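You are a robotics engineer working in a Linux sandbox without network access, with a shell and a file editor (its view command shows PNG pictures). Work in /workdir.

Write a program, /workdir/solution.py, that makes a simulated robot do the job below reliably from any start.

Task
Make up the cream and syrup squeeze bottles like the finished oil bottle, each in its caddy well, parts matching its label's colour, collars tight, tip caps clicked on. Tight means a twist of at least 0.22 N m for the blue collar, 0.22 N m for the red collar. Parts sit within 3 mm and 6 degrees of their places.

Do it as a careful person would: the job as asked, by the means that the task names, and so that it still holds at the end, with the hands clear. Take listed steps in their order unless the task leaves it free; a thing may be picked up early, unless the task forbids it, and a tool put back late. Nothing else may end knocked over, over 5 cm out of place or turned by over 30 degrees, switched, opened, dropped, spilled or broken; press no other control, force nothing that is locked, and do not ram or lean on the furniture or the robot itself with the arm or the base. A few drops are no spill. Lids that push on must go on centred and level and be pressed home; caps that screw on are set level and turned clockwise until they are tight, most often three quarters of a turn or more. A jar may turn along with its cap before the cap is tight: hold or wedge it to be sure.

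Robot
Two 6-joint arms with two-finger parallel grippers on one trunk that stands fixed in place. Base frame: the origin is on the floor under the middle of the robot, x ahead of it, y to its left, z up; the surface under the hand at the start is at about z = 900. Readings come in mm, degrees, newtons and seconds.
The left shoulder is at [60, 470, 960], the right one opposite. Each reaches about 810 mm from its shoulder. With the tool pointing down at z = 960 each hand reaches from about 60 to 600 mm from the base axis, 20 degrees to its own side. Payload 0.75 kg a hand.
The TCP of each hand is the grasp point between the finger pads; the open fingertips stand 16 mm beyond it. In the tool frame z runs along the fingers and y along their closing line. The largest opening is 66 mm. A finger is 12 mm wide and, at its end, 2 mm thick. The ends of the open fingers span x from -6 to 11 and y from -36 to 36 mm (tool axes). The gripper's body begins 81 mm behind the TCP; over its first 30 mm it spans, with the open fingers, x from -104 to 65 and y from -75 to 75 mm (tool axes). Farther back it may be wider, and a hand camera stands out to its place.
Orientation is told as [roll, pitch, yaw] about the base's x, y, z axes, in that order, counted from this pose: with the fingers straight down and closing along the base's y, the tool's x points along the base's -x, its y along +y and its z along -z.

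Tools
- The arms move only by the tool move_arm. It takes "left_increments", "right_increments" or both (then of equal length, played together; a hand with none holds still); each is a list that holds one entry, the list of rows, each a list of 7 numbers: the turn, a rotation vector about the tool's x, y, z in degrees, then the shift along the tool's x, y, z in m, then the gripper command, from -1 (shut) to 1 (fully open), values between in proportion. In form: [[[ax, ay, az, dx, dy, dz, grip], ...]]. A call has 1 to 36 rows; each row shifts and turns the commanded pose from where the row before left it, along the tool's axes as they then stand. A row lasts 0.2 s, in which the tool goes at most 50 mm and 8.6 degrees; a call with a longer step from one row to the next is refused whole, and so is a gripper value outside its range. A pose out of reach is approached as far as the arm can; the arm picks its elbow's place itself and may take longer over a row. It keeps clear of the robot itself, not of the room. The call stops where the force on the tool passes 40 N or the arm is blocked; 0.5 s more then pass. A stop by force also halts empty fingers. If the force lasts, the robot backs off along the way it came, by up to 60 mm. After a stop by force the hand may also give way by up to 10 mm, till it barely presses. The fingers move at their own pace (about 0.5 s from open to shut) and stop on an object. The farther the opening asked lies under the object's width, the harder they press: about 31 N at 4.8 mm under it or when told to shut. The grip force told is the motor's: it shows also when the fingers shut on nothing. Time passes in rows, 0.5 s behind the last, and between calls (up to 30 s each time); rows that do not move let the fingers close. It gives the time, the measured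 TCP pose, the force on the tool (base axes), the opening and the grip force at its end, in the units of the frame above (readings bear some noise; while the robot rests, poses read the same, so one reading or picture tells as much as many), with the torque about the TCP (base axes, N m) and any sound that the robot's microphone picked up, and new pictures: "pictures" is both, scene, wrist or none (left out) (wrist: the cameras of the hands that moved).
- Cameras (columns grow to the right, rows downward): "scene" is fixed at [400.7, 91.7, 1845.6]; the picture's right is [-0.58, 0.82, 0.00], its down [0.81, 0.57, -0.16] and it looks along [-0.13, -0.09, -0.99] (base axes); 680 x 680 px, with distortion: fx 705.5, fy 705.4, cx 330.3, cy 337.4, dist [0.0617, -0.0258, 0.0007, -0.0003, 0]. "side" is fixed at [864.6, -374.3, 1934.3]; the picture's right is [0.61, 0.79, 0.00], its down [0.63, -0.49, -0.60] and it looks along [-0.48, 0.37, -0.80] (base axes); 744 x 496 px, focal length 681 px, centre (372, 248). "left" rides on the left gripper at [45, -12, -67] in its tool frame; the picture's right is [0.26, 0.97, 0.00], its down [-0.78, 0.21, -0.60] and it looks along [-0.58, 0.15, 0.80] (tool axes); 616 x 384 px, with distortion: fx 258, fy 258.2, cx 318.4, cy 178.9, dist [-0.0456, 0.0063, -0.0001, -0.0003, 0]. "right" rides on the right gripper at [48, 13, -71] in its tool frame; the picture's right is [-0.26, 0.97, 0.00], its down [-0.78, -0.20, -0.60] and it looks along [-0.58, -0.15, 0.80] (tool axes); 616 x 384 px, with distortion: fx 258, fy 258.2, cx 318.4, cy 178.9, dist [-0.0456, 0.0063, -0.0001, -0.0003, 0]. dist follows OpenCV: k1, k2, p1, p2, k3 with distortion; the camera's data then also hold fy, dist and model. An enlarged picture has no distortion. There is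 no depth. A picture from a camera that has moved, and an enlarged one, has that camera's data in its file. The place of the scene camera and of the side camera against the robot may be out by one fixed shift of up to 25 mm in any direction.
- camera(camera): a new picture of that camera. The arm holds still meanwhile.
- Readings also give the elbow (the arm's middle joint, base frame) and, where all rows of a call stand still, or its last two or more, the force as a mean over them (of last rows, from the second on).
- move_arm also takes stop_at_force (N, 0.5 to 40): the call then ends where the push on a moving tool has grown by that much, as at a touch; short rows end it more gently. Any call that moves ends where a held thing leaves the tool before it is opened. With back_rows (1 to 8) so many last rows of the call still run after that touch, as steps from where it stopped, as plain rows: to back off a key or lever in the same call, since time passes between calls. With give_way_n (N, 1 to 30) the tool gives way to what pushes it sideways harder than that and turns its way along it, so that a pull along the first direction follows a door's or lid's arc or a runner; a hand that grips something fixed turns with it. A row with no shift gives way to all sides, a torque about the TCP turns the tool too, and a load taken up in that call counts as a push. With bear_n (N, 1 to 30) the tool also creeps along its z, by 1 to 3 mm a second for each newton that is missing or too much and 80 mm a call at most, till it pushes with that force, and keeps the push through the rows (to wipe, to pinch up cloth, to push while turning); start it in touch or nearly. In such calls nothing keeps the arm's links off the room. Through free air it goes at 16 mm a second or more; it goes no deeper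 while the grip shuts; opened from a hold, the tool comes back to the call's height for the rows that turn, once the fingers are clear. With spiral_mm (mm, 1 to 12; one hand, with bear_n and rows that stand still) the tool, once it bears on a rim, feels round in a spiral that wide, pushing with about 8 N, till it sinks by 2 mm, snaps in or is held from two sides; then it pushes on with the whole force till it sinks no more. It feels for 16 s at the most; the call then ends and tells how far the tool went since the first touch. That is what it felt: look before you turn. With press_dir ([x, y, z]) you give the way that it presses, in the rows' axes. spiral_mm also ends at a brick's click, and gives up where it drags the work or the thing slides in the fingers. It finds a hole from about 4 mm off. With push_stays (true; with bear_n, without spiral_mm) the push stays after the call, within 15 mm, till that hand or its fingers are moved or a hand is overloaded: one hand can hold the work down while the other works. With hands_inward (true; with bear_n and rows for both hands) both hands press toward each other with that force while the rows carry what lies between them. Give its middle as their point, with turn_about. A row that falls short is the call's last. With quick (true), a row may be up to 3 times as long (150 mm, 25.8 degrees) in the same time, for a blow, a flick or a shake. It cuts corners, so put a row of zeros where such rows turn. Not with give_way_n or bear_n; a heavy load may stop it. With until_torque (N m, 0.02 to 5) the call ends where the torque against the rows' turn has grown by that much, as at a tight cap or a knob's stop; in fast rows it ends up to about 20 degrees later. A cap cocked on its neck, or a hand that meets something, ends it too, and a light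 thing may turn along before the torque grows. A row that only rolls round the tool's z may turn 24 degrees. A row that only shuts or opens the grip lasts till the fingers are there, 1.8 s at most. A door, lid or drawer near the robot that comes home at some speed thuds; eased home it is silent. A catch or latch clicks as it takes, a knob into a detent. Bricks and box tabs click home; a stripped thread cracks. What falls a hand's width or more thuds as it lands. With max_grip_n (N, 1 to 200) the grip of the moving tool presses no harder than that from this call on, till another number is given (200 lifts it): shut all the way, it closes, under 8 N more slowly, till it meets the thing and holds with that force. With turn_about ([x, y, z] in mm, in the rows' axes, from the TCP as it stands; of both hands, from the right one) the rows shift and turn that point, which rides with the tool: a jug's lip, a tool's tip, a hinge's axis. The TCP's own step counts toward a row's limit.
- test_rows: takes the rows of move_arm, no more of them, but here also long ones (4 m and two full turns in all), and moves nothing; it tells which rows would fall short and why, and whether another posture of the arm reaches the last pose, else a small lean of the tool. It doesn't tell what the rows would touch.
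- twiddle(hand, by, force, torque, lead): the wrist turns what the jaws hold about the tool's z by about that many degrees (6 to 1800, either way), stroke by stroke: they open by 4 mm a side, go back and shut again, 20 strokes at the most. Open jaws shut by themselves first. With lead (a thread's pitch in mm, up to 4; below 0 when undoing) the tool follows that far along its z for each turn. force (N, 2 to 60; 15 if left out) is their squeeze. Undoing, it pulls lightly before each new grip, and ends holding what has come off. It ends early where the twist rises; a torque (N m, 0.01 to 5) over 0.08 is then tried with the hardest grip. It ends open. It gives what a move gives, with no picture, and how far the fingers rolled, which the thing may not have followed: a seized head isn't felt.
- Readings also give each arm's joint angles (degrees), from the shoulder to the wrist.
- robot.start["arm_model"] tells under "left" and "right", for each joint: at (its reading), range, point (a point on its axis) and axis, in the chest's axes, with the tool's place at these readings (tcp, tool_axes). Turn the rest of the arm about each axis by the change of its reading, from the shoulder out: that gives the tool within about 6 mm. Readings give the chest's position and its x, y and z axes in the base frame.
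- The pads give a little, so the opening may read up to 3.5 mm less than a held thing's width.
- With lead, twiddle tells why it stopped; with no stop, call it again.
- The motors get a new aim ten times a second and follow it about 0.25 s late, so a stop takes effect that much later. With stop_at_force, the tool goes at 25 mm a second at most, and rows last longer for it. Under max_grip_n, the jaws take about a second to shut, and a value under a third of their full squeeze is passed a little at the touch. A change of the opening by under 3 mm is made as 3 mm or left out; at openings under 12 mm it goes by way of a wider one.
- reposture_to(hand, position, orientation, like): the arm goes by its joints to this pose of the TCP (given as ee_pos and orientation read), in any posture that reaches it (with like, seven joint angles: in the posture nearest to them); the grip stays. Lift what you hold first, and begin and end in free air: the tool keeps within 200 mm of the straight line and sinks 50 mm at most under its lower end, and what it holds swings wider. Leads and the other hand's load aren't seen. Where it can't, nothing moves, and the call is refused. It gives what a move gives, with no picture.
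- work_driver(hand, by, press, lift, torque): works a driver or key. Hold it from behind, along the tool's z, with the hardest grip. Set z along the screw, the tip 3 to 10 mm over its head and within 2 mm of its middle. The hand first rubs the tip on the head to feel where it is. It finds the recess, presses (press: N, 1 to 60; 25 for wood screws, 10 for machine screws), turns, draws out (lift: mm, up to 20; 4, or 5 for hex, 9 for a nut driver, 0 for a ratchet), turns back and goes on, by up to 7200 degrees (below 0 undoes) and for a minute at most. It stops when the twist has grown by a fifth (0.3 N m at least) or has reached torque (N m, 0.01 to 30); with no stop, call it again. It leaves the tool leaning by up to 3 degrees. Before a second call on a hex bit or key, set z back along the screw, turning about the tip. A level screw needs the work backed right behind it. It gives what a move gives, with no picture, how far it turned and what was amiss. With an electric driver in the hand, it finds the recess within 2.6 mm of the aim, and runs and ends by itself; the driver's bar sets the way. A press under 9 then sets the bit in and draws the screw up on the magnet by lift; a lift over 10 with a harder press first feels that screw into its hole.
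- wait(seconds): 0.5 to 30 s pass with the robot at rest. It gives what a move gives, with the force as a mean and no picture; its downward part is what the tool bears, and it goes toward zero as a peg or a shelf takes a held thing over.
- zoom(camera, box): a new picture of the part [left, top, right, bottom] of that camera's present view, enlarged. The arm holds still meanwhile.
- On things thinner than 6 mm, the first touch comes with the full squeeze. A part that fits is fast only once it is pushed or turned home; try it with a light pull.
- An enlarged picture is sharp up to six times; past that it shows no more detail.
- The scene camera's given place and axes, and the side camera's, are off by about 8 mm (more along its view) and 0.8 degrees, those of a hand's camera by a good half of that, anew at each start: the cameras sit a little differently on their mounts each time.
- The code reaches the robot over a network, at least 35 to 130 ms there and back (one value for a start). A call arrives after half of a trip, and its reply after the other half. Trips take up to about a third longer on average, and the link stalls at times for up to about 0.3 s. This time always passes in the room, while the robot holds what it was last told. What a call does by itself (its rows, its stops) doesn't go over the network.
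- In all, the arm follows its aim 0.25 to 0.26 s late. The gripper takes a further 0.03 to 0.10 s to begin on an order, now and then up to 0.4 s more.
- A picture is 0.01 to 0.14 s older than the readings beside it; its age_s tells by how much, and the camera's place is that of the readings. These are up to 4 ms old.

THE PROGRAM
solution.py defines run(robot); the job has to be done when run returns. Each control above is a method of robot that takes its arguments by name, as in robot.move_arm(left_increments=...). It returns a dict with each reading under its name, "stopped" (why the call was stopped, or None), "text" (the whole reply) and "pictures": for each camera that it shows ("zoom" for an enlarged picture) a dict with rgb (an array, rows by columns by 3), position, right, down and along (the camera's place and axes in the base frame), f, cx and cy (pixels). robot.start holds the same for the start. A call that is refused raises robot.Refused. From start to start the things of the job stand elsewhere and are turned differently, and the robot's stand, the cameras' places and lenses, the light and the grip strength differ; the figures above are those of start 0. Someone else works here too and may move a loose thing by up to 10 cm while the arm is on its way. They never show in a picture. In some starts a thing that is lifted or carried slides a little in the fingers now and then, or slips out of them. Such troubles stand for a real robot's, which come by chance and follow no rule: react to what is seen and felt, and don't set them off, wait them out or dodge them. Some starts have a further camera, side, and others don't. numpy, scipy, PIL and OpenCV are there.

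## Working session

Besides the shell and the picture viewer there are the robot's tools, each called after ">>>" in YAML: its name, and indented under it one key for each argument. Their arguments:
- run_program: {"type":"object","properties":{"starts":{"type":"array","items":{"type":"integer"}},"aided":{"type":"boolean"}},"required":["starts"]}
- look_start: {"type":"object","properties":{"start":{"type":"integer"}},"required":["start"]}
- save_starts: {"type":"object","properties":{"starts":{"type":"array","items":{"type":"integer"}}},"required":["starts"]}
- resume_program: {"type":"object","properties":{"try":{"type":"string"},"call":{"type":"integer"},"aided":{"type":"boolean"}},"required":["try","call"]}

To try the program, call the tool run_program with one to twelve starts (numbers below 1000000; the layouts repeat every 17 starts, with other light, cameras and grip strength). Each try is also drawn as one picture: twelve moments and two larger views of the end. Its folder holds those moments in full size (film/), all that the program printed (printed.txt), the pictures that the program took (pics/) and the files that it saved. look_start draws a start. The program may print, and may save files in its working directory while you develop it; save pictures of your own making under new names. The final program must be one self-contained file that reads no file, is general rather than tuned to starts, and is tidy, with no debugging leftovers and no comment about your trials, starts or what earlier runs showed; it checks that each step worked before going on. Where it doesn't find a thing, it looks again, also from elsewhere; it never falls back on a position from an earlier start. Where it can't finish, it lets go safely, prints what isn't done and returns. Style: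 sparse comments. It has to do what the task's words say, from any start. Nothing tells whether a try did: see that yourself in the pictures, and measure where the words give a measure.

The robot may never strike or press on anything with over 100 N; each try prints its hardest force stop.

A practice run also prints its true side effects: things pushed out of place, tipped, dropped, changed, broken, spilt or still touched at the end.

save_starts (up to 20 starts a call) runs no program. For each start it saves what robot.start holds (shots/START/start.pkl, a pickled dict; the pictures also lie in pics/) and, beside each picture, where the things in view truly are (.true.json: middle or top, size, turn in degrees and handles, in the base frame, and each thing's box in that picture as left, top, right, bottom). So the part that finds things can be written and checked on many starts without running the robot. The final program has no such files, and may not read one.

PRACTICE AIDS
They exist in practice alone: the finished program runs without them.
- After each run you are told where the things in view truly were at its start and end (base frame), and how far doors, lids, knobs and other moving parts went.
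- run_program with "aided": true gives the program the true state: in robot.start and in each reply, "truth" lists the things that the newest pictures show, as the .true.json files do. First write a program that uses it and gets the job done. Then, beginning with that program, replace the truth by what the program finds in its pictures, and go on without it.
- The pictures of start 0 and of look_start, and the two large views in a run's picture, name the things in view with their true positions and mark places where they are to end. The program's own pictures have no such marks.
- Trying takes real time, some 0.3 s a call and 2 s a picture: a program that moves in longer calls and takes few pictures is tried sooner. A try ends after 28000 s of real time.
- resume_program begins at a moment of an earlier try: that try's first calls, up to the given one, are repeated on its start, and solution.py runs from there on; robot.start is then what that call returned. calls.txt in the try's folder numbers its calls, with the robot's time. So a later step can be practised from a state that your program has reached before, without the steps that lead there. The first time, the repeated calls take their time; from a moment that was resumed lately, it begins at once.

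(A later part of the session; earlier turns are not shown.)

```bash
cd /workdir; cat parts/d_eyes.py
```

```text
COLOURS = ('blue', 'red')
THINGS = ['caddy', 'green oil'] + [f'{c} {kind}' for kind in ('collar', 'nozzle', 'bottle', 'cap') for c in COLOURS]
UPRIGHT = {'bottle': [turn('z', yaw) for yaw in range(0, 90, 15)], 'oil': [turn('z', yaw) for yaw in range(0, 90, 15)]}
GOOD = 0.6


class Eyes:
    """Finds the things in pictures and keeps the model true to them."""

    def __init__(self, robot, model, arms):
        self.robot, self.model, self.arms = robot, model, arms
        self.sought, self.labels = set(THINGS), {}
        self.fixed = [camera for camera in ('scene', 'side') if camera in robot.start['pictures']]
        for camera in self.fixed:
            model.put(camera, None, picture_pose(robot.start['pictures'][camera]), (0.8, 0.8, 0.8, 14, 14, 14))

    def held(self):
        return [arm.held for arm in self.arms.values()]

    def make_view(self, camera, picture, white=None):
        arm = self.arms.get(camera)
        joints = arm and (inverse(camera, picture_pose(picture) @ inv(arm.mount)), arm.opening)
        return View(camera, picture, joints, white)

    def wide(self, camera):
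        return self.make_view(camera, self.robot.camera(camera=camera)['pictures'][camera])

    def points(self, name):
        return carry(self.model.pose(name), self.model.things[name][0].rings.reshape(-1, 3))

    def close_up(self, view, points):
        """An enlargement of the part of a wide view in which the points lie."""
        pixels = view.project(carry(inv(self.model.pose(view.camera)), points))
        size = view.size * np.clip(1.25 * (np.ptp(pixels, axis=0) / view.size).max() + 0.07, 0.2, 1)
        middle = np.clip((pixels.min(0) + pixels.max(0)) / 2, size / 2, view.size - size / 2)
        box = np.r_[middle - size / 2, middle + size / 2].astype(int).tolist()
        picture = self.robot.zoom(camera=view.camera, box=box)['pictures']['zoom']
        return self.make_view(view.camera, picture, view.white)

    def register(self, view, names):
        """Corrects the model by the things that show as expected. Gives these, and how exposed the others are."""
        failed = {}
        while True:
            fit = Fit(self.model, view, [name for name in names if name not in failed])
            quality = fit.run()
            worst = min(quality.values(), default=1)
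            if worst >= GOOD:
                fit.accept()
                return set(quality), failed
            fit.reject()
            failed.update({name: fit.lines[name].share for name in quality if quality[name] < min(worst + 0.15, GOOD)})

    def check(self, view, name):
        """Whether a thing shows as expected in an enlargement."""
        return name in self.register(self.close_up(view, self.points(name)), [name])[0]

    def look(self, camera, *watched):
        """Corrects the model by a new picture and looks for what is missing; gives the things seen.

        The arms may hide things from the fixed cameras, so only a hand's camera makes a place doubtful.
        """
        view = self.view = self.wide(camera)
        seen, failed = self.register(view, [name for name in THINGS if name not in self.sought])
        for name, share in failed.items():
            if view.arm and share > (0.2 if name in watched else 0.5):
                (seen if self.check(view, name) else self.sought).add(name)
        seen |= self.search(view)
        self.read_labels(view)
        return seen

    def search_from_afar(self):
        for camera in self.fixed:
            if self.sought.difference(self.held()):
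                self.look(camera)

    def confirm(self, view, name, pose):
        """Checks in an enlargement whether a thing has about this pose; if so, the model takes it."""
        model, square = self.model, kind_of(name) in UPRIGHT
        saved, best = model.snapshot(), None
        close = self.close_up(view, carry(pose, SHAPES[kind_of(name)].rings.reshape(-1, 3)))
        for yaw in (0, 30, 60) if square else (0, 0):
            if best and best[0] > 0.85:
                break
            turning = 8 if square else 2.5 * (name == 'caddy')
            model.add_thing(name, None, pose @ turn('z', yaw), (0, 0, turning, 150, 150, 0))
            pin(model, view, name, 4 if turning else 2)
            fit = Fit(model, close, [name])
            quality = fit.run().get(name, 0)
            if quality > (best[0] if best else GOOD) and fit.lines[name].share > 0.5:
                fit.accept()
                best = quality, model.snapshot()
            model.restore(saved)
        if best:
            model.restore(best[1])
            model.loosen(name, (0, 0, 3 * square, 0.7, 0.7, 0))
            self.sought.discard(name)
        return bool(best)

    def retrace(self, view, name):
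        """Checks whether a thing shows close to where it was; if so, the model takes its new pose."""
        model, saved = self.model, self.model.snapshot()
        spin = 6 * (kind_of(name) in ('bottle', 'oil', 'caddy'))
        model.loosen(name, (0, 0, spin, 6, 6, 0) if model.parent[name] is None else (8, 8, spin, 4, 4, 4))
        fit = Fit(model, view, [name])
        if fit.run().get(name, 0) > GOOD and fit.lines[name].share > 0.2:
            fit.accept()
            self.sought.discard(name)
        else:
            model.restore(saved)
        return name not in self.sought

    def search(self, view):
        """Looks for the things whose places are not known; gives those found."""
        model, wanted = self.model, [name for name in THINGS if name in self.sought]
        for name in wanted:
            camera, kind = model.pose(view.camera), kind_of(name)
            if view.arm and name in model.things and self.retrace(view, name) or name in self.held():
                continue
            if kind == 'caddy':
                found = caddy_candidates(view, camera)[:2]
            else:
                loose = [other for other in self.sought if model.parent.get(other) is None]
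                layer = unexplained(model, view, colour_of(name), loose)
                found = part_candidates(view, layer, camera, SHAPES[kind], UPRIGHT.get(kind, [np.eye(4)]))[:3]
            for _, pose in found:
                if name in model.things and (model.pose(name)[:3, 0] @ pose[:3, 0]) < 0:
                    pose = pose @ turn('z', 180)
                if self.confirm(view, name, pose):
                    break
        return set(wanted) - self.sought

    def read_labels(self, view):
        """Notes the colours on the caddy's long faces, in front of each well, where this view shows them best."""
        model, bodies = self.model, visible_bodies(self.model, view)
        if 'caddy' in self.sought or 'caddy' not in bodies:
            return
        camera = bodies.pop('caddy')[2]
        for face, end in itertools.product((-1, 1), repeat=2):
            points = label_points(face, end)
            sight = camera[:3, 3] - points.mean(0)
            sharpness = face * sight[1] / norm(sight) ** 2 * view.f
            points = carry(inv(camera), points)
            pixels = view.project(points)
            free = view.shows(pixels) & (trace(bodies.values(), view.rays(pixels), 4)[0] > norm(points, axis=1))
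            if free.mean() > 0.5 and sharpness > self.labels.get((face, end), (0.2, 0))[0]:
                u, v = np.rint(pixels[free]).astype(int).T
                self.labels[face, end] = sharpness, (view.maps[BLUE, v, u] - view.maps[RED, v, u]).mean()

    def blue_end(self):
        """Toward which end of the caddy its labels want the blue bottle: 1, -1, or 0 while they are unread."""
        vote = sum(end * blueness for (_, end), (_, blueness) in self.labels.items())
        return int(np.sign(vote)) if abs(vote) > 0.3 else 0


def label_points(face, end):
    return np.array([(end * x, 42.0 * face, z) for x in range(28, 70, 4) for z in range(11, 26, 2)])
```

```bash
cd /workdir; cat parts/e_motion.py parts/f_plan.py
```

```text
# ---------------------------------------------------------------- free space

# A place is (x, y, z, heading, tilt): the fingers close level and lean from straight down toward the heading.

def hand_pose(places):
    places = np.asarray(places, float)
    pose = np.zeros(places.shape[:-1] + (4, 4))
    pose[..., :3, :3] = swung(np.radians(places[..., 3]), np.radians(180 - places[..., 4]))
    pose[..., :3, 3], pose[..., 3, 3] = places[..., :3], 1
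    return pose


def raised(place, up=0.0, back=0.0):
    """One place or many, moved upward and backward along the fingers."""
    return np.concatenate([place[..., :3] + [0, 0, up] - back * hand_pose(place)[..., :3, 2], place[..., 3:]], -1)


def between(places, step=20.0, angle=5.0):
    path = [np.array(places[:1])]
    for a, b in zip(places, places[1:]):
        count = int(np.ceil(max(norm(b[:3] - a[:3]) / step, norm(b[3:] - a[3:]) / angle, 1)))
        path.append(np.linspace(a, b, count + 1)[1:])
    return np.concatenate(path)


def hand_balls(side, opening):
    """The hand as balls (x, y, z, radius) in the tool frame."""
    balls = [(x, s * (opening / 2 + y), z, 0)
             for z, xs, ys in ((16, (-3, 9), (0, 3)), (4, (-7, 12), (1, 8)), (-8, (-11, 14), (2, 14)),
                               (-20, (-15, 0, 16), (3, 20)), (-35, (-21, 0, 22), (4, 33)),
                               (-50, (-27, 0, 28), (4, 37)), (-66, (-27, 0, 28), (4, 37)))
             for x in xs for y in ys for s in (-1, 1)]
    balls += [(x, y, -93, 15) for x in (-14, 14) for y in np.linspace(-62, 62, 7)]
    balls += [(54, 14 * SIGN[side], -80, 18), (42, 7 * SIGN[side], -97, 15), (-48, 0, -117, 24), (-80, 0, -117, 32)]
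    return np.array(balls + [(0, 0, z, 36) for z in (-130, -165, -200)], float)


# Upright prisms (half length, half width, corner radius, height) that enclose each kind of thing.
PRISMS = {'caddy': [(92, 42, 6, 36)], 'bottle': [(23.6, 23.6, 9.5, 106), (15, 15, 15, 124)],
          'nozzle': [(14, 14, 14, 11), (8, 8, 8, 32), (4, 4, 4, 50)], 'collar': [(19.3, 19.3, 19.3, 16)],
          'cap': [(7.4, 7.4, 7.4, 18)], 'oil': [(23.6, 23.6, 9.5, 106), (19.3, 19.3, 19.3, 130), (8, 8, 8, 170)]}
# Whatever stands on the counter unseen is taken to fit into this prism.
CLUTTER = (550, 0, 0, 300, 700, 1, 1055)


def prisms(kind, pose):
    """Rows of x, y, yaw, half length, half width, corner radius and top."""
    if lean(pose) > 20:
        shape = SHAPES[kind]
        x, y, z = carry(pose, shape.middle)
        return [(x, y, 0, shape.radius, shape.radius, shape.radius, z + shape.radius)]
    return [(*pose[:2, 3], bearing(pose[:3, 0]), a, b, r, pose[2, 3] + top) for a, b, r, top in PRISMS[kind]]


def distances(points, obstacles):
    """Distance from each point to the nearest prism."""
    x, y, yaw, a, b, r, top = np.reshape(obstacles, (-1, 7)).T
    c, s = np.cos(np.radians(yaw)), np.sin(np.radians(yaw))
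    dx, dy = points[..., :1] - x, points[..., 1:2] - y
    u, v = abs(c * dx + s * dy) - a + r, abs(c * dy - s * dx) - b + r
    beside = np.hypot(np.maximum(u, 0), np.maximum(v, 0)) + np.minimum(np.maximum(u, v), 0) - r
    above = points[..., 2:3] - top
    gap = np.hypot(np.maximum(beside, 0), np.maximum(above, 0)) + np.minimum(np.maximum(beside, above), 0)
    return gap.min(-1, initial=99.0)


def ease(side, places):
    """How many degrees the arm keeps, at each place, from its limits and from its straight elbow and wrist."""
    q = inverse(side, hand_pose(places))
    return np.minimum(q - [-120, -75, 30, -125, 14, -165], [120, 67, 160, 125, 122, 165] - q).min(-1)


def clearance(side, places, balls, obstacles):
    """How many mm the balls and the forearm keep from the obstacles, and the hand's body from the counter."""
    poses = hand_pose(places)
    points = np.einsum('nij,kj->nki', poses[:, :3, :3], balls[:, :3]) + poses[:, None, :3, 3]
    q = np.radians(inverse(side, poses))
    slope, swing = q[:, 1] + q[:, 2], SIGN[side] * q[:, 0]
    forearm = np.c_[np.sin(slope) * np.cos(swing), np.sin(slope) * np.sin(swing), np.cos(slope)]
    wrist = poses[:, :3, 3] - HAND * poses[:, :3, 2]
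    arm = wrist[:, None] - forearm[:, None] * np.arange(40, 201, 40)[:, None]
    gaps = np.minimum(distances(points, obstacles), points[..., 2] - TABLE + 15 * (balls[:, 3] == 0)) - balls[:, 3]
    return np.minimum(gaps.min(1), distances(arm, obstacles).min(1) - 32)


def route(side, start, goal, balls, obstacles):
    """The shortest roomy path of places from start to goal, or None."""
    def cost(corners):
        path = between(corners, 15)
        if ease(side, path).min() < min(0, ends_ease):
            return np.inf
        poses = hand_pose(path)
        floor = (poses[:, 2, :3] @ balls[:, :3].T - balls[:, 3]).min(1) + path[:, 2] - TABLE
        room = np.minimum(clearance(side, path, balls, obstacles), floor)
        away = np.minimum(norm(path[:, :3] - start[:3], axis=1), norm(path[:, :3] - goal[:3], axis=1))
        if (room < np.minimum(min(room[0], room[-1], 5) - 2 + away / 6, 10)).any():
            return np.inf
        return len(path) + (np.maximum(28 - room, 0) ** 2).sum() / 60

    ends_ease = ease(side, np.array([start, goal])).min() - 0.5
    choices = [[start, goal]]
    for height in np.arange(min(start[2], goal[2]) + 20, 1220, 25):
        choices.append([start, raised(start, max(height - start[2], 0)), raised(goal, max(height - goal[2], 0)), goal])
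    costs = [cost(corners) for corners in choices]
    for attempt in range(600):
        if attempt >= 40 and min(costs) < np.inf:
            break
        lifts = [raised(end, RANDOM.uniform(0, max(1170 - end[2], 20))) for end in (start, goal)]
        middle = lifts[0] + (lifts[1] - lifts[0]) * RANDOM.uniform(0.2, 0.8)
        middle[:2] += (shoulder(side)[:2] - middle[:2]) * RANDOM.uniform(-0.1, 0.4) + RANDOM.normal(0, 30, 2)
        middle[2:4] += RANDOM.uniform(0, 100), RANDOM.normal(0, 10)
        choices.append([start, lifts[0], middle, lifts[1], goal])
        costs.append(cost(choices[-1]))
    return choices[np.argmin(costs)] if min(costs) < np.inf else None


def vantage(side, mount, point, facing, obstacles):
    """The merit and place, of many random free ones, from which a hand's camera best shows a surface at a point."""
    places = RANDOM.uniform((150, -550, 1080, -150, -10), (620, 550, 1250, 150, 60), (40000, 5))
    cameras = hand_pose(places) @ mount
    sight = cameras[:, :3, 3] - point
    x, y, z = np.einsum('nji,nj->in', cameras[:, :3, :3], -sight)
    merit = sight @ facing / norm(sight, axis=1) ** 2 * (abs(x) < 0.9 * z) * (abs(y) < 0.55 * z)
    for k in np.argsort(-merit * (ease(side, places) > 8))[:100]:
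        line = point + sight[k] * np.linspace(0.25, 1, 20)[:, None]
        room = clearance(side, places[k:k + 1], hand_balls(side, 66), obstacles + [CLUTTER])
        if merit[k] > 0 and ease(side, places[k]) > 8 and room > 20 and distances(line, obstacles).min() > 3:
            return merit[k], places[k]
    return 0, None


# ---------------------------------------------------------------- arm

class Trouble(Exception):
    """A step did not go as meant."""


def friction(q, way):
    """How many degrees each joint's command must lead it while it turns this way (1 or -1 for each)."""
    slopes = np.sin(np.radians([q[1], q[1] + q[2], q[1] + q[2] + q[4]]))
    reach = (ELBOW_OFFSET + slopes @ [UPPER_ARM, FOREARM, HAND] - 450) / 100
    sag = [0.05, -1 - 0.27 * reach, -0.1, -0.1, 0.1 - 0.7 * slopes[2], 0.05]
    return sag + way * np.array([0.08, 0.92 + 0.1 * reach, 0.18, 0.06, 0.13, 0.08])


class Arm:
    """Steers one arm to true poses, allowing for its calibration and for the friction in its joints."""

    def __init__(self, robot, model, side):
        self.robot, self.model, self.side, self.snapped = robot, model, side, False
        self.read(robot.start)
        self.way, self.bias, self.trim, self.in_step = np.ones(6), np.zeros((2, 6)), np.zeros(6), True
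        self.command, self.grip = forward(side, self.q + [0, -0.8, 0, 0, 0, 0]), 1.0
        self.place = np.r_[self.reading[:3, 3], robot.start[side + '_orientation'][2], 0]
        self.mount = inv(self.reading) @ picture_pose(robot.start['pictures'][side])
        self.held, self.hold, self.pivot = None, None, np.zeros(3)
        model.add_arm(side, self.mount)
        model.set_arm(side, self.q, self.opening)

    def read(self, reply):
        self.opening = reply[self.side + '_grip_width']
        self.force, self.torque = (np.array(reply[self.side + key]) for key in ('_ft_force', '_wrist_torque'))
        self.snapped |= bool(re.search('heard.*(snap|click)', reply.get('text', '')))
        self.reading = shift(*reply[self.side + '_ee_pos'])
        self.reading[:3, :3] = Rotation.from_euler(
            'xyz', reply[self.side + '_orientation'], degrees=True).as_matrix() @ np.diag([-1.0, 1, -1])
        self.q = inverse(self.side, self.reading)

    def pose(self):
        return self.model.tool_at(self.side, self.q)

    def lead(self, q):
        return friction(q, self.way) + np.where(self.way > 0, self.bias[1], self.bias[0]) + self.trim

    def send(self, poses, **options):
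        rows = []
        for pose in poses:
            turning, moving = turn_between(self.command, pose), pose[:3, 3] - self.command[:3, 3]
            count = int(max(norm(turning) / 8, norm(moving) / 45)) + 1
            for _ in range(count):
                rows.append([*turning / count, *self.command[:3, :3].T @ moving / count / 1000, self.grip])
                self.command = shift(*moving / count) @ self.command
                self.command[:3, :3] = self.command[:3, :3] @ Rotation.from_rotvec(
                    turning / count, degrees=True).as_matrix()
        for k in range(0, len(rows), 36):
            reply = self.robot.move_arm(**{self.side + '_increments': [np.array(rows[k:k + 36]).tolist()]}, **options)
            self.read(reply)
            self.model.set_arm(self.side, self.q, self.opening)
            if reply['stopped']:
                self.halt(reply['stopped'])
        if norm(self.command[:3, 3] - self.reading[:3, 3]) > 70:
            self.halt('the arm fell short')

    def halt(self, reason):
        """After a stop the robot's command is known only to lie near the reading."""
        pose = self.pose()
        heading = bearing(pose[:3, 1]) - 90
        self.place = np.r_[pose[:3, 3], self.place[3] + wrap(heading - self.place[3]), 180 - lean(pose)]
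        self.command, self.in_step = forward(self.side, self.q + friction(self.q, 0)), False
        raise Trouble(reason)

    def joints_near(self, place, last):
        """Joints for a place. The shoulder has much play, so the tool tilts a little before that turns back."""
        pose = hand_pose(place)
        q = self.model.joints_for(self.side, pose)
        if (q[1] - last[1]) * self.way[1] < 0:
            tilted = pose @ shift(*self.pivot) @ turn('y', 1) @ shift(*-self.pivot)
            slack = inverse(self.side, tilted) - inverse(self.side, pose)
            if abs(last[1] - q[1]) < 0.8 * abs(slack[1]):
                q += slack * (last[1] - q[1]) / slack[1]
        return q

    def follow(self, places, touching=False, learn=True):
        """Goes through the places, one row each, and learns from the miss.

        While touching, the height is left to the touch, and what is learnt holds only as long as that lasts.
        """
        q, poses = self.q, []
        self.trim *= touching
        for place in places:
            last, q = q, self.joints_near(place, q)
            self.way = np.where(abs(q - last) > 0.03, np.sign(q - last), self.way)
            poses.append(forward(self.side, q + self.lead(q)))
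        self.place = np.array(places[-1], float)
        self.send(poses + poses[-1:] * (1 + (len(poses) > 4)))
        if not self.in_step:
            self.command, self.in_step = forward(self.side, self.q + self.lead(self.q)), len(poses) > 2
        elif touching:
            q = inverse(self.side, shift(z=-self.miss()[2]) @ forward(self.side, q))
            self.trim += np.clip(0.7 * (q - self.q), -1, 1)
        elif learn:
            own = np.array([self.way < 0, self.way > 0])
            self.bias += np.clip(0.7 * (q - self.q), -1, 1) * np.where(own, 1, [1, 0.5, 1, 1, 1, 1])

    def miss(self):
        """From where the pivot is to where it should be."""
        return carry(hand_pose(self.place), self.pivot) - carry(self.pose(), self.pivot)

    def move(self, place, step=10.0, touching=False):
        self.follow(between([self.place, place], step)[1:], touching)

    def settle(self, place, tries):
        for _ in range(tries):
            self.move(place)
            if norm(self.miss() * [1, 1, 0.45]) < 1.1:
                break

    def bear_down(self, angle):
        """Presses on what the tool touches by leading the shoulder by so many degrees; the other joints hold."""
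        q = self.model.joints_for(self.side, hand_pose(self.place))
        self.way[[1, 2, 4]] = 1
        self.trim += np.clip(0.7 * (q - self.q), -1, 1)
        self.trim[1] = angle
        self.send([forward(self.side, q + self.lead(q))] * 2)

    def set_grip(self, opening, force=200):
        last, self.grip = self.grip, float(np.clip(opening / 33 - 1, -1, 1))
        if self.grip != last or abs(self.opening - opening) > 3:
            self.send([self.command], max_grip_n=force)


# ---------------------------------------------------------------- planning

PARTS = ('bottle', 'nozzle', 'collar', 'cap')
# The height of the seat in the part below and, over that, where the part is clear, enters its fit and may be let go.
FIT = {kind: SimpleNamespace(seat=seat, clear=clear, entry=entry, drop=drop) for kind, seat, clear, entry, drop in [
    ('bottle', 8.0, 28, 28, 7), ('nozzle', 115.2, 9, 9, 3.5), ('collar', 118.9, 46, 10, 3), ('cap', 36.6, 13, 13, 5)]}
COLLAR_TIGHT, PITCH = 112.9, 3.0
PAD = np.array([1.5, 0, 10.5])
TILTS = np.array([21, 28, 35, 42, 49, 56, 63.0])
NO_WAY = 1000.0


def make_grip(height, width, force=200, yaw=None, cost=0, gap=23, pad=PAD):
    """A way to hold a thing; yaw is the hand's heading against the sides of a square one."""
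    return SimpleNamespace(height=height, width=width, opening=min(width + gap, 66), force=force, yaw=yaw, cost=cost,
                           pad=pad)


GRIPS = {'nozzle': [make_grip(22, 15)], 'collar': [make_grip(11.5, 37.3)], 'cap': [make_grip(12.5, 13.8)],
         'bottle': [make_grip(78.5, 46.8, 18, 0)] + [make_grip(118, 27.6, 200, yaw, 30) for yaw in range(0, 90, 15)]}
STROKE = make_grip(11.5, 37.3, gap=15)
PRESS = make_grip(17.8, 0, gap=0, pad=np.array([7.5, 0, 16]))


def seat_of(name, blue_end):
    """The thing in which a part belongs, and its pose there."""
    colour, kind = name.split()
    if kind == 'bottle':
        return 'caddy', shift(WELL_X * (blue_end if colour == 'blue' else -blue_end), 0, FIT[kind].seat)
    return colour + (' nozzle' if kind == 'cap' else ' bottle'), shift(z=FIT[kind].seat)


def obstacles_of(poses, but=None):
    return [prism for name, pose in poses.items() if name != but for prism in prisms(kind_of(name), pose)]


def grip_places(grip, pose, headings, tilts):
    """Places at which the pads hold a standing thing, at the headings nearest to these that suit its sides."""
    if grip.yaw is not None:
        headings = headings + wrap(bearing(pose[:3, 0]) + grip.yaw - headings, 90)
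    places = np.stack(np.broadcast_arrays(0.0, 0.0, 0.0, headings, tilts), -1)
    places[..., :3] = carry(pose, np.array([0, 0, grip.height])) - hand_pose(places)[..., :3, :3] @ grip.pad
    return places


def strain(side, places, moves, opening, obstacles):
    """How awkward each place is, with its (up, back) displacements; NO_WAY where it can't be done."""
    stations = np.array([raised(places, *move).reshape(-1, 5) for move in moves])
    spare = ease(side, stations).min(0)
    room, balls = np.zeros(len(spare)), hand_balls(side, opening)
    near = [prism for prism in obstacles if norm(prism[:2] - stations[0, 0, :2]) < 330]
    if (spare > 0).any():
        room[spare > 0] = np.min([clearance(side, row[spare > 0], balls, near) for row in stations], 0)
    cost = np.maximum(16 - room, 0) ** 2 / 12 + np.maximum(14 - spare, 0) ** 2 / 30
    return np.where(room > 3, cost, NO_WAY).reshape(places.shape[:-1])


WAY_IN = [(0, 0), (0, 22), (0, 45)]


def best_headings(side, grip, pose, lift, obstacles):
    """For each tilt, the cost and heading of the best grip on a thing that is lifted from or lowered to pose."""
    radial = bearing(pose[:3, 3] - shoulder(side))
    turns = np.arange(-84, 85, 12.0) if grip.yaw is None else np.array([-90.0, 0, 90])
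    places = grip_places(grip, pose, radial + turns, TILTS[:, None])
    cost = strain(side, places, WAY_IN + [(lift, 0)], grip.opening, obstacles) + ((places[..., 3] - radial) / 45) ** 2
    return cost.min(1) + ((TILTS - 34) / 14) ** 2, places[0, cost.argmin(1), 3]


def plan_transfer(kind, source, target, obstacles, grips=None):
    """The arm, grip, tilt and headings with which a thing is best taken from source to target."""
    best = SimpleNamespace(cost=np.inf)
    for grip, side in itertools.product(grips or GRIPS[kind], SIGN):
        if grip.cost < best.cost:
            take, take_heading = best_headings(side, grip, source, 25, obstacles)
            put, put_heading = best_headings(side, grip, target, FIT[kind].clear + 14, obstacles)
            k = np.argmin(take + put)
            plan = SimpleNamespace(cost=take[k] + put[k] + grip.cost, side=side, grip=grip, tilt=TILTS[k],
                                   take=take_heading[k], put=put_heading[k], spot=None)
            best = min(best, plan, key=lambda plan: plan.cost)
    return best


def free_poses(spots, obstacles):
    """Poses at the spots that are still free, each squarely facing the nearer arm."""
    poses = [on_table(*spot, bearing(spot - shoulder('left' if spot[1] > 0 else 'right')[:2])) for spot in spots]
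    return [pose for pose in poses if distances(pose[:3, 3], obstacles) > 42]


def plan_relay(kind, source, target, obstacles, later, spots):
    """A transfer to the spot from which the target is best reached among the later obstacles."""
    best = SimpleNamespace(cost=NO_WAY)
    for pose in free_poses(spots, obstacles):
        if best.cost > 25:
            plan = plan_transfer(kind, source, pose, obstacles)
            if plan.cost + 15 < best.cost:
                plan.cost, plan.spot = plan.cost + 15 + plan_transfer(kind, pose, target, later).cost, pose
                best = min(best, plan, key=lambda plan: plan.cost)
    return best


def plan_move(kind, source, target, obstacles, spots):
    """A transfer to the target or, where two are easier than one, to a spot on the counter."""
    best = plan_transfer(kind, source, target, obstacles)
    if best.cost > 35:
        best = min(best, plan_relay(kind, source, target, obstacles, obstacles, spots), key=lambda plan: plan.cost)
    return best


def plan_strokes(pose, obstacles):
    """The arm, tilt and headings, from first to last, for the longest easy strokes on a collar."""
    best = SimpleNamespace(cost=NO_WAY)
    for side in SIGN:
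        headings = bearing(pose[:3, 3] - shoulder(side)) + np.arange(90, -91, -10.0)
        places = grip_places(STROKE, pose, headings, TILTS[:, None])
        cost = strain(side, places, [(0, 0), (COLLAR_TIGHT - FIT['collar'].seat, 0)], STROKE.opening, obstacles)
        way_in = strain(side, places, WAY_IN, STROKE.opening, obstacles)
        for k, (i, j) in itertools.product(range(len(TILTS)), itertools.combinations(range(len(headings)), 2)):
            total = (cost[k, i:j + 1].max() + way_in[k, i:j + 1].min() + 70 / (j - i) + ((TILTS[k] - 34) / 14) ** 2
                     + abs(i + j - 18) / 8)
            if 2 <= j - i <= 10 and total < best.cost:
                best = SimpleNamespace(cost=total, side=side, tilt=TILTS[k], first=headings[i], last=headings[j],
                                       entry=headings[i + way_in[k, i:j + 1].argmin()])
    return best


def plan_job(poses, blue_end, spots):
    """The easiest order of the parts, those that it would shut in, and the poses of all things at the end."""
    plans = []
    for first, second in (COLOURS, COLOURS[::-1]):
        for position in (4, 1):
            order = [f'{first} {kind}' for kind in PARTS] + [f'{second} {kind}' for kind in PARTS[1:]]
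            order.insert(position, second + ' bottle')
            total, blocked, later = 0, [], dict(poses)
            for name in order:
                parent, seat = seat_of(name, blue_end)
                kind, obstacles = kind_of(name), obstacles_of(later, name)
                later[name] = later[parent] @ seat
                cost = plan_move(kind, poses[name], later[name], obstacles, spots[:6]).cost
                if cost > 60 and kind != 'bottle':
                    blocked.append(name)
                    cost = 60
                total += cost + (plan_strokes(later[name], obstacles).cost if kind == 'collar' else 0)
            plans.append((total, order, blocked, later))
    return min(plans, key=lambda plan: plan[0])[1:]
```

```bash
cd /workdir; cat parts/g_job.py parts/h_job.py
```

```text
# ---------------------------------------------------------------- hands

PARK = (230, 450, 1160, 0, 10)
STATIONS = [(210, 270, 1160, -20, 30), (260, 90, 1135, 5, 30), (420, 340, 1160, -80, 25)]


def mirrored(side, place):
    """A place of the left hand, for either hand."""
    return np.array(place, float) * [1, -SIGN[side], 1, -SIGN[side], 1]


def in_seat(offset, height):
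    return norm(offset[:2, 3]) < 3 and offset[2, 3] < height and lean(offset) < 6


class Hands:
    """Moves the arms, one at a time, among the things that the eyes keep track of."""

    def __init__(self, robot):
        self.model = Model()
        self.arms = {side: Arm(robot, self.model, side) for side in SIGN}
        self.eyes = Eyes(robot, self.model, self.arms)

    def poses(self):
        model, held = self.model, self.eyes.held()
        return {name: model.pose(name) for name in THINGS if name in model.things and name not in held}

    def obstacles(self, but=None):
        return obstacles_of(self.poses(), but)

    def balls(self, arm):
        balls = hand_balls(arm.side, arm.opening)
        if arm.held:
            points = carry(self.model.local(arm.held), self.model.things[arm.held][0].rings[:, ::4].reshape(-1, 3))
            balls = np.r_[balls, np.pad(points, ((0, 0), (0, 1)))]
        return balls

    def roomy(self, arm, place, room=12):
        return ease(arm.side, place) > 2 and clearance(arm.side, place[None], self.balls(arm), self.obstacles()) > room

    def travel(self, arm, goal):
        corners = route(arm.side, arm.place, goal, self.balls(arm), self.obstacles())
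        if corners is None:
            raise Trouble('there is no free way for the arm')
        arm.follow(between(corners, 18 if arm.held else 25)[1:])

    def park(self, *but):
        for side, arm in self.arms.items():
            if side not in but and norm(arm.place - mirrored(side, PARK)) > 1:
                self.travel(arm, mirrored(side, PARK))

    def use(self, side):
        self.park(side)
        return self.arms[side]

    def look_from(self, side, place, *watched):
        self.travel(self.use(side), place)
        return self.eyes.look(side, *watched)

    def look_at(self, point, facing, *watched):
        """Looks at a surface with whichever hand's camera can show it best; gives the things seen."""
        merit, place, side = max(((*vantage(side, arm.mount, point, facing, self.obstacles()), side)
                                  for side, arm in self.arms.items()), key=lambda choice: choice[0])
        return self.look_from(side, place, *watched) if merit else set()

    def look(self, arm, *watched, needed=None):
        """Looks with the arm's camera and makes sure that nothing is missing and that the needed thing shows."""
        seen = self.eyes.look(arm.side, *watched, needed)
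        self.eyes.search_from_afar()
        if self.eyes.sought or needed and needed not in seen:
            raise Trouble(f'the {min(self.eyes.sought or [needed])} does not show where it should')

    def reach(self, arm, name, grip, place):
        """Brings the fingers to a thing, looking on the way; place() tells where they belong."""
        planned, arm.pivot = place(), grip.pad

        def check():
            if (norm(place() - planned) > 12
                    or strain(arm.side, place(), WAY_IN, grip.opening, self.obstacles(name)) >= NO_WAY):
                raise Trouble(f'the way to the {name} has changed')

        if clearance(arm.side, arm.place[None], hand_balls(arm.side, grip.opening), self.obstacles()) > 8:
            arm.set_grip(grip.opening)
        for back in (120, 85):
            if self.roomy(arm, raised(place(), back=back)) and norm(place() - arm.place) > 60:
                self.travel(arm, raised(place(), back=back))
                self.look(arm, name)
                break
        for _ in range(3):
            check()
            self.travel(arm, raised(place(), back=45))
            arm.set_grip(grip.opening)
            self.model.loosen(name, (0, 0, 0, 0.5, 0.5, 0))
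            self.look(arm, needed=name)
            if norm(raised(place(), back=45) - arm.place) < 8:
                break
        check()
        for back in (20, 8):
            arm.move(raised(place(), back=back))
        arm.settle(place(), 3)

    def take(self, arm, name, plan):
        model, grip = self.model, plan.grip
        self.reach(arm, name, grip, lambda: grip_places(grip, model.pose(name), plan.take, plan.tilt))
        arm.set_grip(0, grip.force)
        if abs(arm.opening - grip.width) > 2.5:
            self.eyes.sought.add(name)
            raise Trouble(f'the fingers did not close on the {name}')
        local = inv(arm.pose()) @ model.pose(name)
        local[1, 3] -= carry(local, np.array([0, 0, grip.height]))[1]
        model.add_thing(name, arm.side + ' tool', local, (2, 2, 2 * (grip.yaw is not None), 1.5, 1.5, 1.5))
        arm.held, arm.hold = name, grip
        arm.move(raised(arm.place, 25), 6)
        self.look(arm, needed=name)

    def aim(self, arm, pose, heading):
        """The place near this heading at which the held thing stands upright at pose."""
        local = self.model.local(arm.held)
        place = np.array([0, 0, 0, heading, np.degrees(np.arctan2(-local[0, 2], -local[2, 2]))])
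        if kind_of(arm.held) == 'bottle':
            place[3] += wrap(bearing(pose[:3, 0]) - bearing((hand_pose(place) @ local)[:3, 0]), 90)
        place[:3] = pose[:3, 3] - (hand_pose(place) @ local)[:3, 3]
        return place

    def allow_slide(self, arm, slide):
        """The held thing may have slid by about so many mm or degrees."""
        self.model.loosen(arm.held, slide * np.array([1, 1, kind_of(arm.held) == 'bottle', 0.7, 0.7, 0.7]))
        arm.pivot = self.model.local(arm.held)[:3, 3]

    def jostle(self, name):
        """Work on a part may have rocked its bottle in the well, or nudged the caddy."""
        self.model.loosen('caddy', (0, 0, 0.3, 0.3, 0.3, 0))
        if kind_of(name) != 'bottle':
            self.model.loosen(name.split()[0] + ' bottle', (0.7, 0.7, 0.7, 0.3, 0.3, 0))

    def watch_held(self, arm, slide, *watched):
        self.allow_slide(arm, slide)
        self.look(arm, *watched, needed=arm.held)

    def lower(self, arm, heading, parent, seat):
        """Carries the held part to its seat and lowers it in."""
        model, name = self.model, arm.held
        fit = FIT[kind_of(name)]

        def over(height):
            return self.aim(arm, model.pose(parent) @ seat @ shift(z=height), heading)

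        def offset():
            return inv(model.pose(parent) @ seat) @ model.pose(name)

        for back in (110, 80, 50):
            place = raised(over(fit.clear + 20), back=back)
            place[2] = over(fit.clear + 20)[2]
            if self.roomy(arm, place, 10):
                self.travel(arm, place)
                self.watch_held(arm, 2, parent)
                break
        for _ in range(3):
            places = np.array([over(0), over(fit.clear + 15)])
            room = clearance(arm.side, places, hand_balls(arm.side, arm.hold.opening), self.obstacles())
            if ease(arm.side, places).min() < -2 or room.min() < -2:
                break
            self.travel(arm, places[1])
            self.watch_held(arm, 1, parent)
            for height in sorted({fit.clear + 9, fit.entry + 9}, reverse=True):
                arm.move(over(height), 6)
            self.watch_held(arm, 0.3)
            for height in (5, 2, -6):
                arm.move(over(fit.entry + height), 4, touching=height < 0)
            if offset()[2, 3] < fit.entry - 1.5:
                for height in np.linspace(fit.entry - 6, -2, 2 + fit.entry // 12)[1:]:
                    arm.move(over(height), 4, touching=True)
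            self.jostle(name)
            self.watch_held(arm, 1.5)
            self.jostle(name)
            if in_seat(offset(), fit.drop):
                return
            arm.move(raised(arm.place, over(fit.clear + 15)[2] - arm.place[2]), 6)
        raise Trouble(f'the {name} does not go into its seat')

    def release(self, arm, grip):
        arm.set_grip(grip.opening)
        arm.held, arm.pivot = None, PAD
        arm.move(raised(arm.place, 2, 10))
        arm.move(raised(arm.place, 3, 35))

    def insert(self, arm, heading, parent, seat):
        name = arm.held
        self.lower(arm, heading, parent, seat)
        self.model.add_thing(name, parent, seat, (1.5, 1.5, 1.5 * (kind_of(name) == 'bottle'), 0.8, 0.8, 1.5))
        self.release(arm, arm.hold)
        self.look(arm, needed=name)

    def set_down(self, arm, heading, spot):
        """Stands the held thing on the counter."""
        model, name = self.model, arm.held
        self.travel(arm, self.aim(arm, spot @ shift(z=30), heading))
        self.allow_slide(arm, 2)
        self.eyes.look(arm.side, name)
        if distances(spot[:3, 3], self.obstacles()) < 30:
            raise Trouble(f'the spot for the {name} is no longer free')
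        for height in (14, 6, -3):
            arm.move(self.aim(arm, spot @ shift(z=height), heading), 4, touching=height < 0)
        pose = model.pose(name)
        model.add_thing(name, None, on_table(*pose[:2, 3], bearing(pose[:3, 0])),
                        (0, 0, 3 * (kind_of(name) == 'bottle'), 2, 2, 0))
        self.release(arm, arm.hold)
        self.look(arm, needed=name)

    def tighten(self, name):
        """Screws a collar down in strokes until the twist, over that of an empty stroke, has risen well."""
        model, plan = self.model, plan_strokes(self.model.pose(name), self.obstacles(name))
        if plan.cost >= NO_WAY:
            raise Trouble(f'there is no room to turn the {name}')
        arm = self.use(plan.side)

        def place(heading):
            return grip_places(STROKE, model.pose(name), heading, plan.tilt)

        def swing(heading, sink=0.0, learn=False):
            angles = np.linspace(arm.place[3], heading, int(abs(heading - arm.place[3]) / 7.5) + 2)[1:]
            arm.follow([raised(place(angle), -sink) for angle in angles], learn=learn)
            return arm.torque[2]

        def wind(heading):
            swing(heading, learn=True)
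            self.jostle(name)
            model.loosen(name, (0.5, 0.5, 0, 0.2, 0.2, 0.3))
            self.look(arm, needed=name)
            arm.settle(place(heading), 2)

        def stroke():
            arm.set_grip(0)
            twists, tight = [0], False
            while arm.place[3] > plan.last + 1 and not tight:
                near = model.local(name)[2, 3] < COLLAR_TIGHT + 0.6 or twists[-1] > 0.15
                step = min(5 if near else 25, arm.place[3] - plan.last)
                model.nominal[name] = model.nominal[name] @ shift(z=-PITCH * step / 360)
                twists.append(swing(arm.place[3] - step, 1) - np.interp(-arm.place[3], -marks, idle))
                tight = twists[-1] > 0.4 or min(twists[-5:]) > 0.17
            if tight:
                swing(arm.place[3] + 5)
                model.loosen('caddy', (0, 0, 1, 0.7, 0.7, 0))
            arm.set_grip(STROKE.opening)
            return tight

        self.reach(arm, name, STROKE, lambda: place(plan.entry))
        wind(plan.first)
        marks = np.linspace(plan.first - 8, plan.last, 7)
        idle = [swing(heading) for heading in marks]
        for _ in range(int(1500 / (plan.first - plan.last))):
            wind(plan.first)
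            tight = stroke()
            if tight:
                break
        wind(plan.entry)
        self.release(arm, STROKE)
        if not tight or model.local(name)[2, 3] > COLLAR_TIGHT + 1.5:
            raise Trouble(f'the {name} does not screw down')

    def click(self, name):
        """Presses a seated cap with the shut fingertips until it snaps on."""
        model, above = self.model, self.model.pose(name) @ shift(z=9)
        plan = plan_transfer('cap', above, above, self.obstacles(name), [PRESS])
        if plan.cost >= NO_WAY:
            raise Trouble(f'there is no room to press the {name}')
        arm = self.use(plan.side)

        def place(height):
            return raised(grip_places(PRESS, model.pose(name), plan.take, plan.tilt), height)

        self.reach(arm, name, PRESS, lambda: place(9))
        for height in (5, 2, -1):
            arm.move(place(height), touching=height < 0)
        for angle in np.arange(1, 7.1, 0.6):
            arm.bear_down(angle)
            if arm.snapped or arm.force[2] > 30 or norm(arm.miss()) > 4.5:
                break
        firm = norm(arm.miss()) <= 4.5
        arm.move(place(10), 5)
        self.release(arm, PRESS)
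        self.jostle(name)
        model.loosen(name, (1, 1, 0, 0.3, 0.3, 1))
        self.look(arm, needed=name)
        if not (arm.snapped or firm and model.local(name)[2, 3] < FIT['cap'].seat + 1.1):
            raise Trouble(f'the {name} did not click')


# ---------------------------------------------------------------- the job

class Job(Hands):
    def __init__(self, robot):
        super().__init__(robot)
        self.robot, self.spots, self.order, self.done, self.lost = robot, [], [], set(), set()

    def survey(self):
        """Finds the things, calibrates the arms on them and reads which well is whose."""
        eyes, model = self.eyes, self.model
        self.park()
        eyes.look('scene')
        overhead = eyes.view
        eyes.search_from_afar()
        for side, station in itertools.product(SIGN, STATIONS):
            self.look_from(side, mirrored(side, station))
            eyes.register(eyes.view, [f'{side} finger {sign}' for sign in (-1, 1)])
        self.find('caddy')
        eyes.register(overhead, self.poses())
        front = min(pose[0, 3] for pose in self.poses().values()) + 10
        self.spots = bare_spots(overhead, model.pose('scene'), front)
        for end in (-1, 1) * 4:
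            if not eyes.blue_end():
                face = min((-1, 1), key=lambda face: eyes.labels.get((face, end), (RANDOM.uniform(0, 0.1),))[0])
                caddy = model.pose('caddy')
                self.look_at(carry(caddy, label_points(face, end).mean(0)), face * caddy[:3, 1])
        if not eyes.blue_end():
            raise Trouble('the labels of the wells are not to be seen')

    def find(self, *needed):
        """Looks for the missing things from afar, at their last places and all over the counter."""
        eyes, model = self.eyes, self.model
        eyes.sought |= self.lost.intersection(needed)
        self.lost -= eyes.sought
        if eyes.sought:
            self.park()
            eyes.search_from_afar()
        for k in range(12):
            if eyes.sought:
                name = RANDOM.choice(sorted(eyes.sought))
                point = RANDOM.uniform((280, -380, TABLE), (560, 380, TABLE))
                if name in model.things and k % 3 < 2:
                    point = carry(model.pose(name), model.things[name][0].middle) + RANDOM.normal(0, 5 * k, 3)
                self.look_at(point, np.r_[RANDOM.normal(0, 0.6, 2), 1])
        self.lost, eyes.sought = self.lost | eyes.sought, set()
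        for name in self.lost.intersection(needed):
            raise Trouble(f'the {name} is not to be seen')

    def seat(self, name):
        return seat_of(name, self.eyes.blue_end())

    def seated(self, name):
        parent, seat = self.seat(name)
        return self.model.parent[name] == parent and in_seat(inv(seat) @ self.model.local(name), 3)

    def note_drop(self, arm):
        """Expects a thing that has left the fingers in its seat, if it was over that, or else on the counter."""
        model, name, arm.held = self.model, arm.held, None
        (parent, seat), pose = self.seat(name), model.pose(name)
        if norm((model.pose(parent) @ seat - pose)[:2, 3]) > 8:
            parent, seat = None, on_table(*pose[:2, 3], bearing(pose[:3, 0]))
        model.add_thing(name, parent, seat, (0, 0, 0, 1, 1, 0))
        self.eyes.sought.add(name)

    def put_away(self, arm):
        """Draws the held thing clear and stands it on a free spot of the counter."""
        for _ in range(4):
            if not self.roomy(arm, arm.place, 8) and ease(arm.side, raised(arm.place, 15)) > 0:
                arm.move(raised(arm.place, 15), 5)
        self.eyes.search_from_afar()
        k, choices = np.argmin(abs(TILTS - arm.place[4])), []
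        for pose in free_poses(self.spots, self.obstacles()):
            costs, headings = best_headings(arm.side, arm.hold, pose, 30, self.obstacles())
            detour = norm(pose[:3, 3] - arm.place[:3]) / 30 + RANDOM.uniform(0, 4)
            choices.append((costs[k] + detour, headings[k], pose))
        if not choices or min(choices)[0] >= NO_WAY:
            raise Trouble(f'there is no spot for the {arm.held}')
        self.set_down(arm, *min(choices)[1:])

    def free_hands(self):
        for arm in self.arms.values():
            if arm.held:
                arm.set_grip(0, arm.hold.force)
                if arm.opening < 4:
                    self.note_drop(arm)
                else:
                    self.put_away(arm)
            if arm.grip == -1:
                arm.set_grip(arm.opening + 16)

    def attempt(self, step, *arguments, tries=5):
        """Does a step, and anew after each trouble once the hands are free; tells whether it was done."""
        for _ in range(tries):
            try:
                self.free_hands()
                step(*arguments)
                return True
            except (Trouble, self.robot.Refused) as trouble:
                print(f'Trouble: {trouble}.')
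        return False

    def transfer(self, name, plan):
        """Takes a part to its seat or to the plan's spot."""
        if plan.cost >= NO_WAY:
            raise Trouble(f'no hand can move the {name}')
        arm = self.use(plan.side)
        self.take(arm, name, plan)
        if plan.spot is None:
            self.insert(arm, plan.put, *self.seat(name))
        else:
            self.set_down(arm, plan.put, plan.spot)

    def move_aside(self, name, later):
        """Moves a part to where it can be reached once the things stand as in later."""
        self.find(name)
        self.transfer(name, plan_relay(kind_of(name), self.model.pose(name), later[name], self.obstacles(name),
                                       obstacles_of(later, name), self.spots))

    def fit(self, name):
        model, kind, (parent, seat) = self.model, kind_of(name), self.seat(name)
        self.find(name, parent)
        for arm in self.arms.values():
            arm.snapped = False
        for _ in range(3):
            if not self.seated(name):
                self.transfer(name, plan_move(kind, model.pose(name), model.pose(parent) @ seat, self.obstacles(name),
                                              self.spots))
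        if not self.seated(name):
            raise Trouble(f'the {name} does not sit right')
        if kind == 'collar':
            self.tighten(name)
        elif kind == 'cap' and not any(arm.snapped for arm in self.arms.values()):
            self.click(name)
        self.done.add(name)

    def prepare(self):
        self.order = [f'{colour} {kind}' for colour in COLOURS for kind in PARTS]
        if self.lost.isdisjoint(self.order):
            self.order, blocked, later = plan_job(self.poses(), self.eyes.blue_end(), self.spots)
            for name in blocked:
                self.attempt(self.move_aside, name, later, tries=3)

    def assemble(self):
        for name in self.order * 2:
            colour, kind = name.split()
            if name not in self.done and all(f'{colour} {below}' in self.done for below in PARTS[:PARTS.index(kind)]):
                self.attempt(self.fit, name)

    def inspect(self):
        """Looks once more at the bottles and strikes off the parts that are not in their places."""
        self.look_at(self.model.pose('caddy')[:3, 3] + [0, 0, 110], np.array([-1.0, 0, 0.5]))
        self.done = {name for name in self.done - self.eyes.sought if self.seated(name)}

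    def work(self):
        if self.attempt(self.survey, tries=2):
            self.prepare()
            self.assemble()
            self.attempt(self.inspect, tries=2)
        self.attempt(self.park)
        undone = [name for name in THINGS if kind_of(name) in PARTS and name not in self.done]
        print('Not done: ' + ', '.join(undone) + '.' if undone else 'Both bottles are made up.')


def run(robot):
    Job(robot).work()
```

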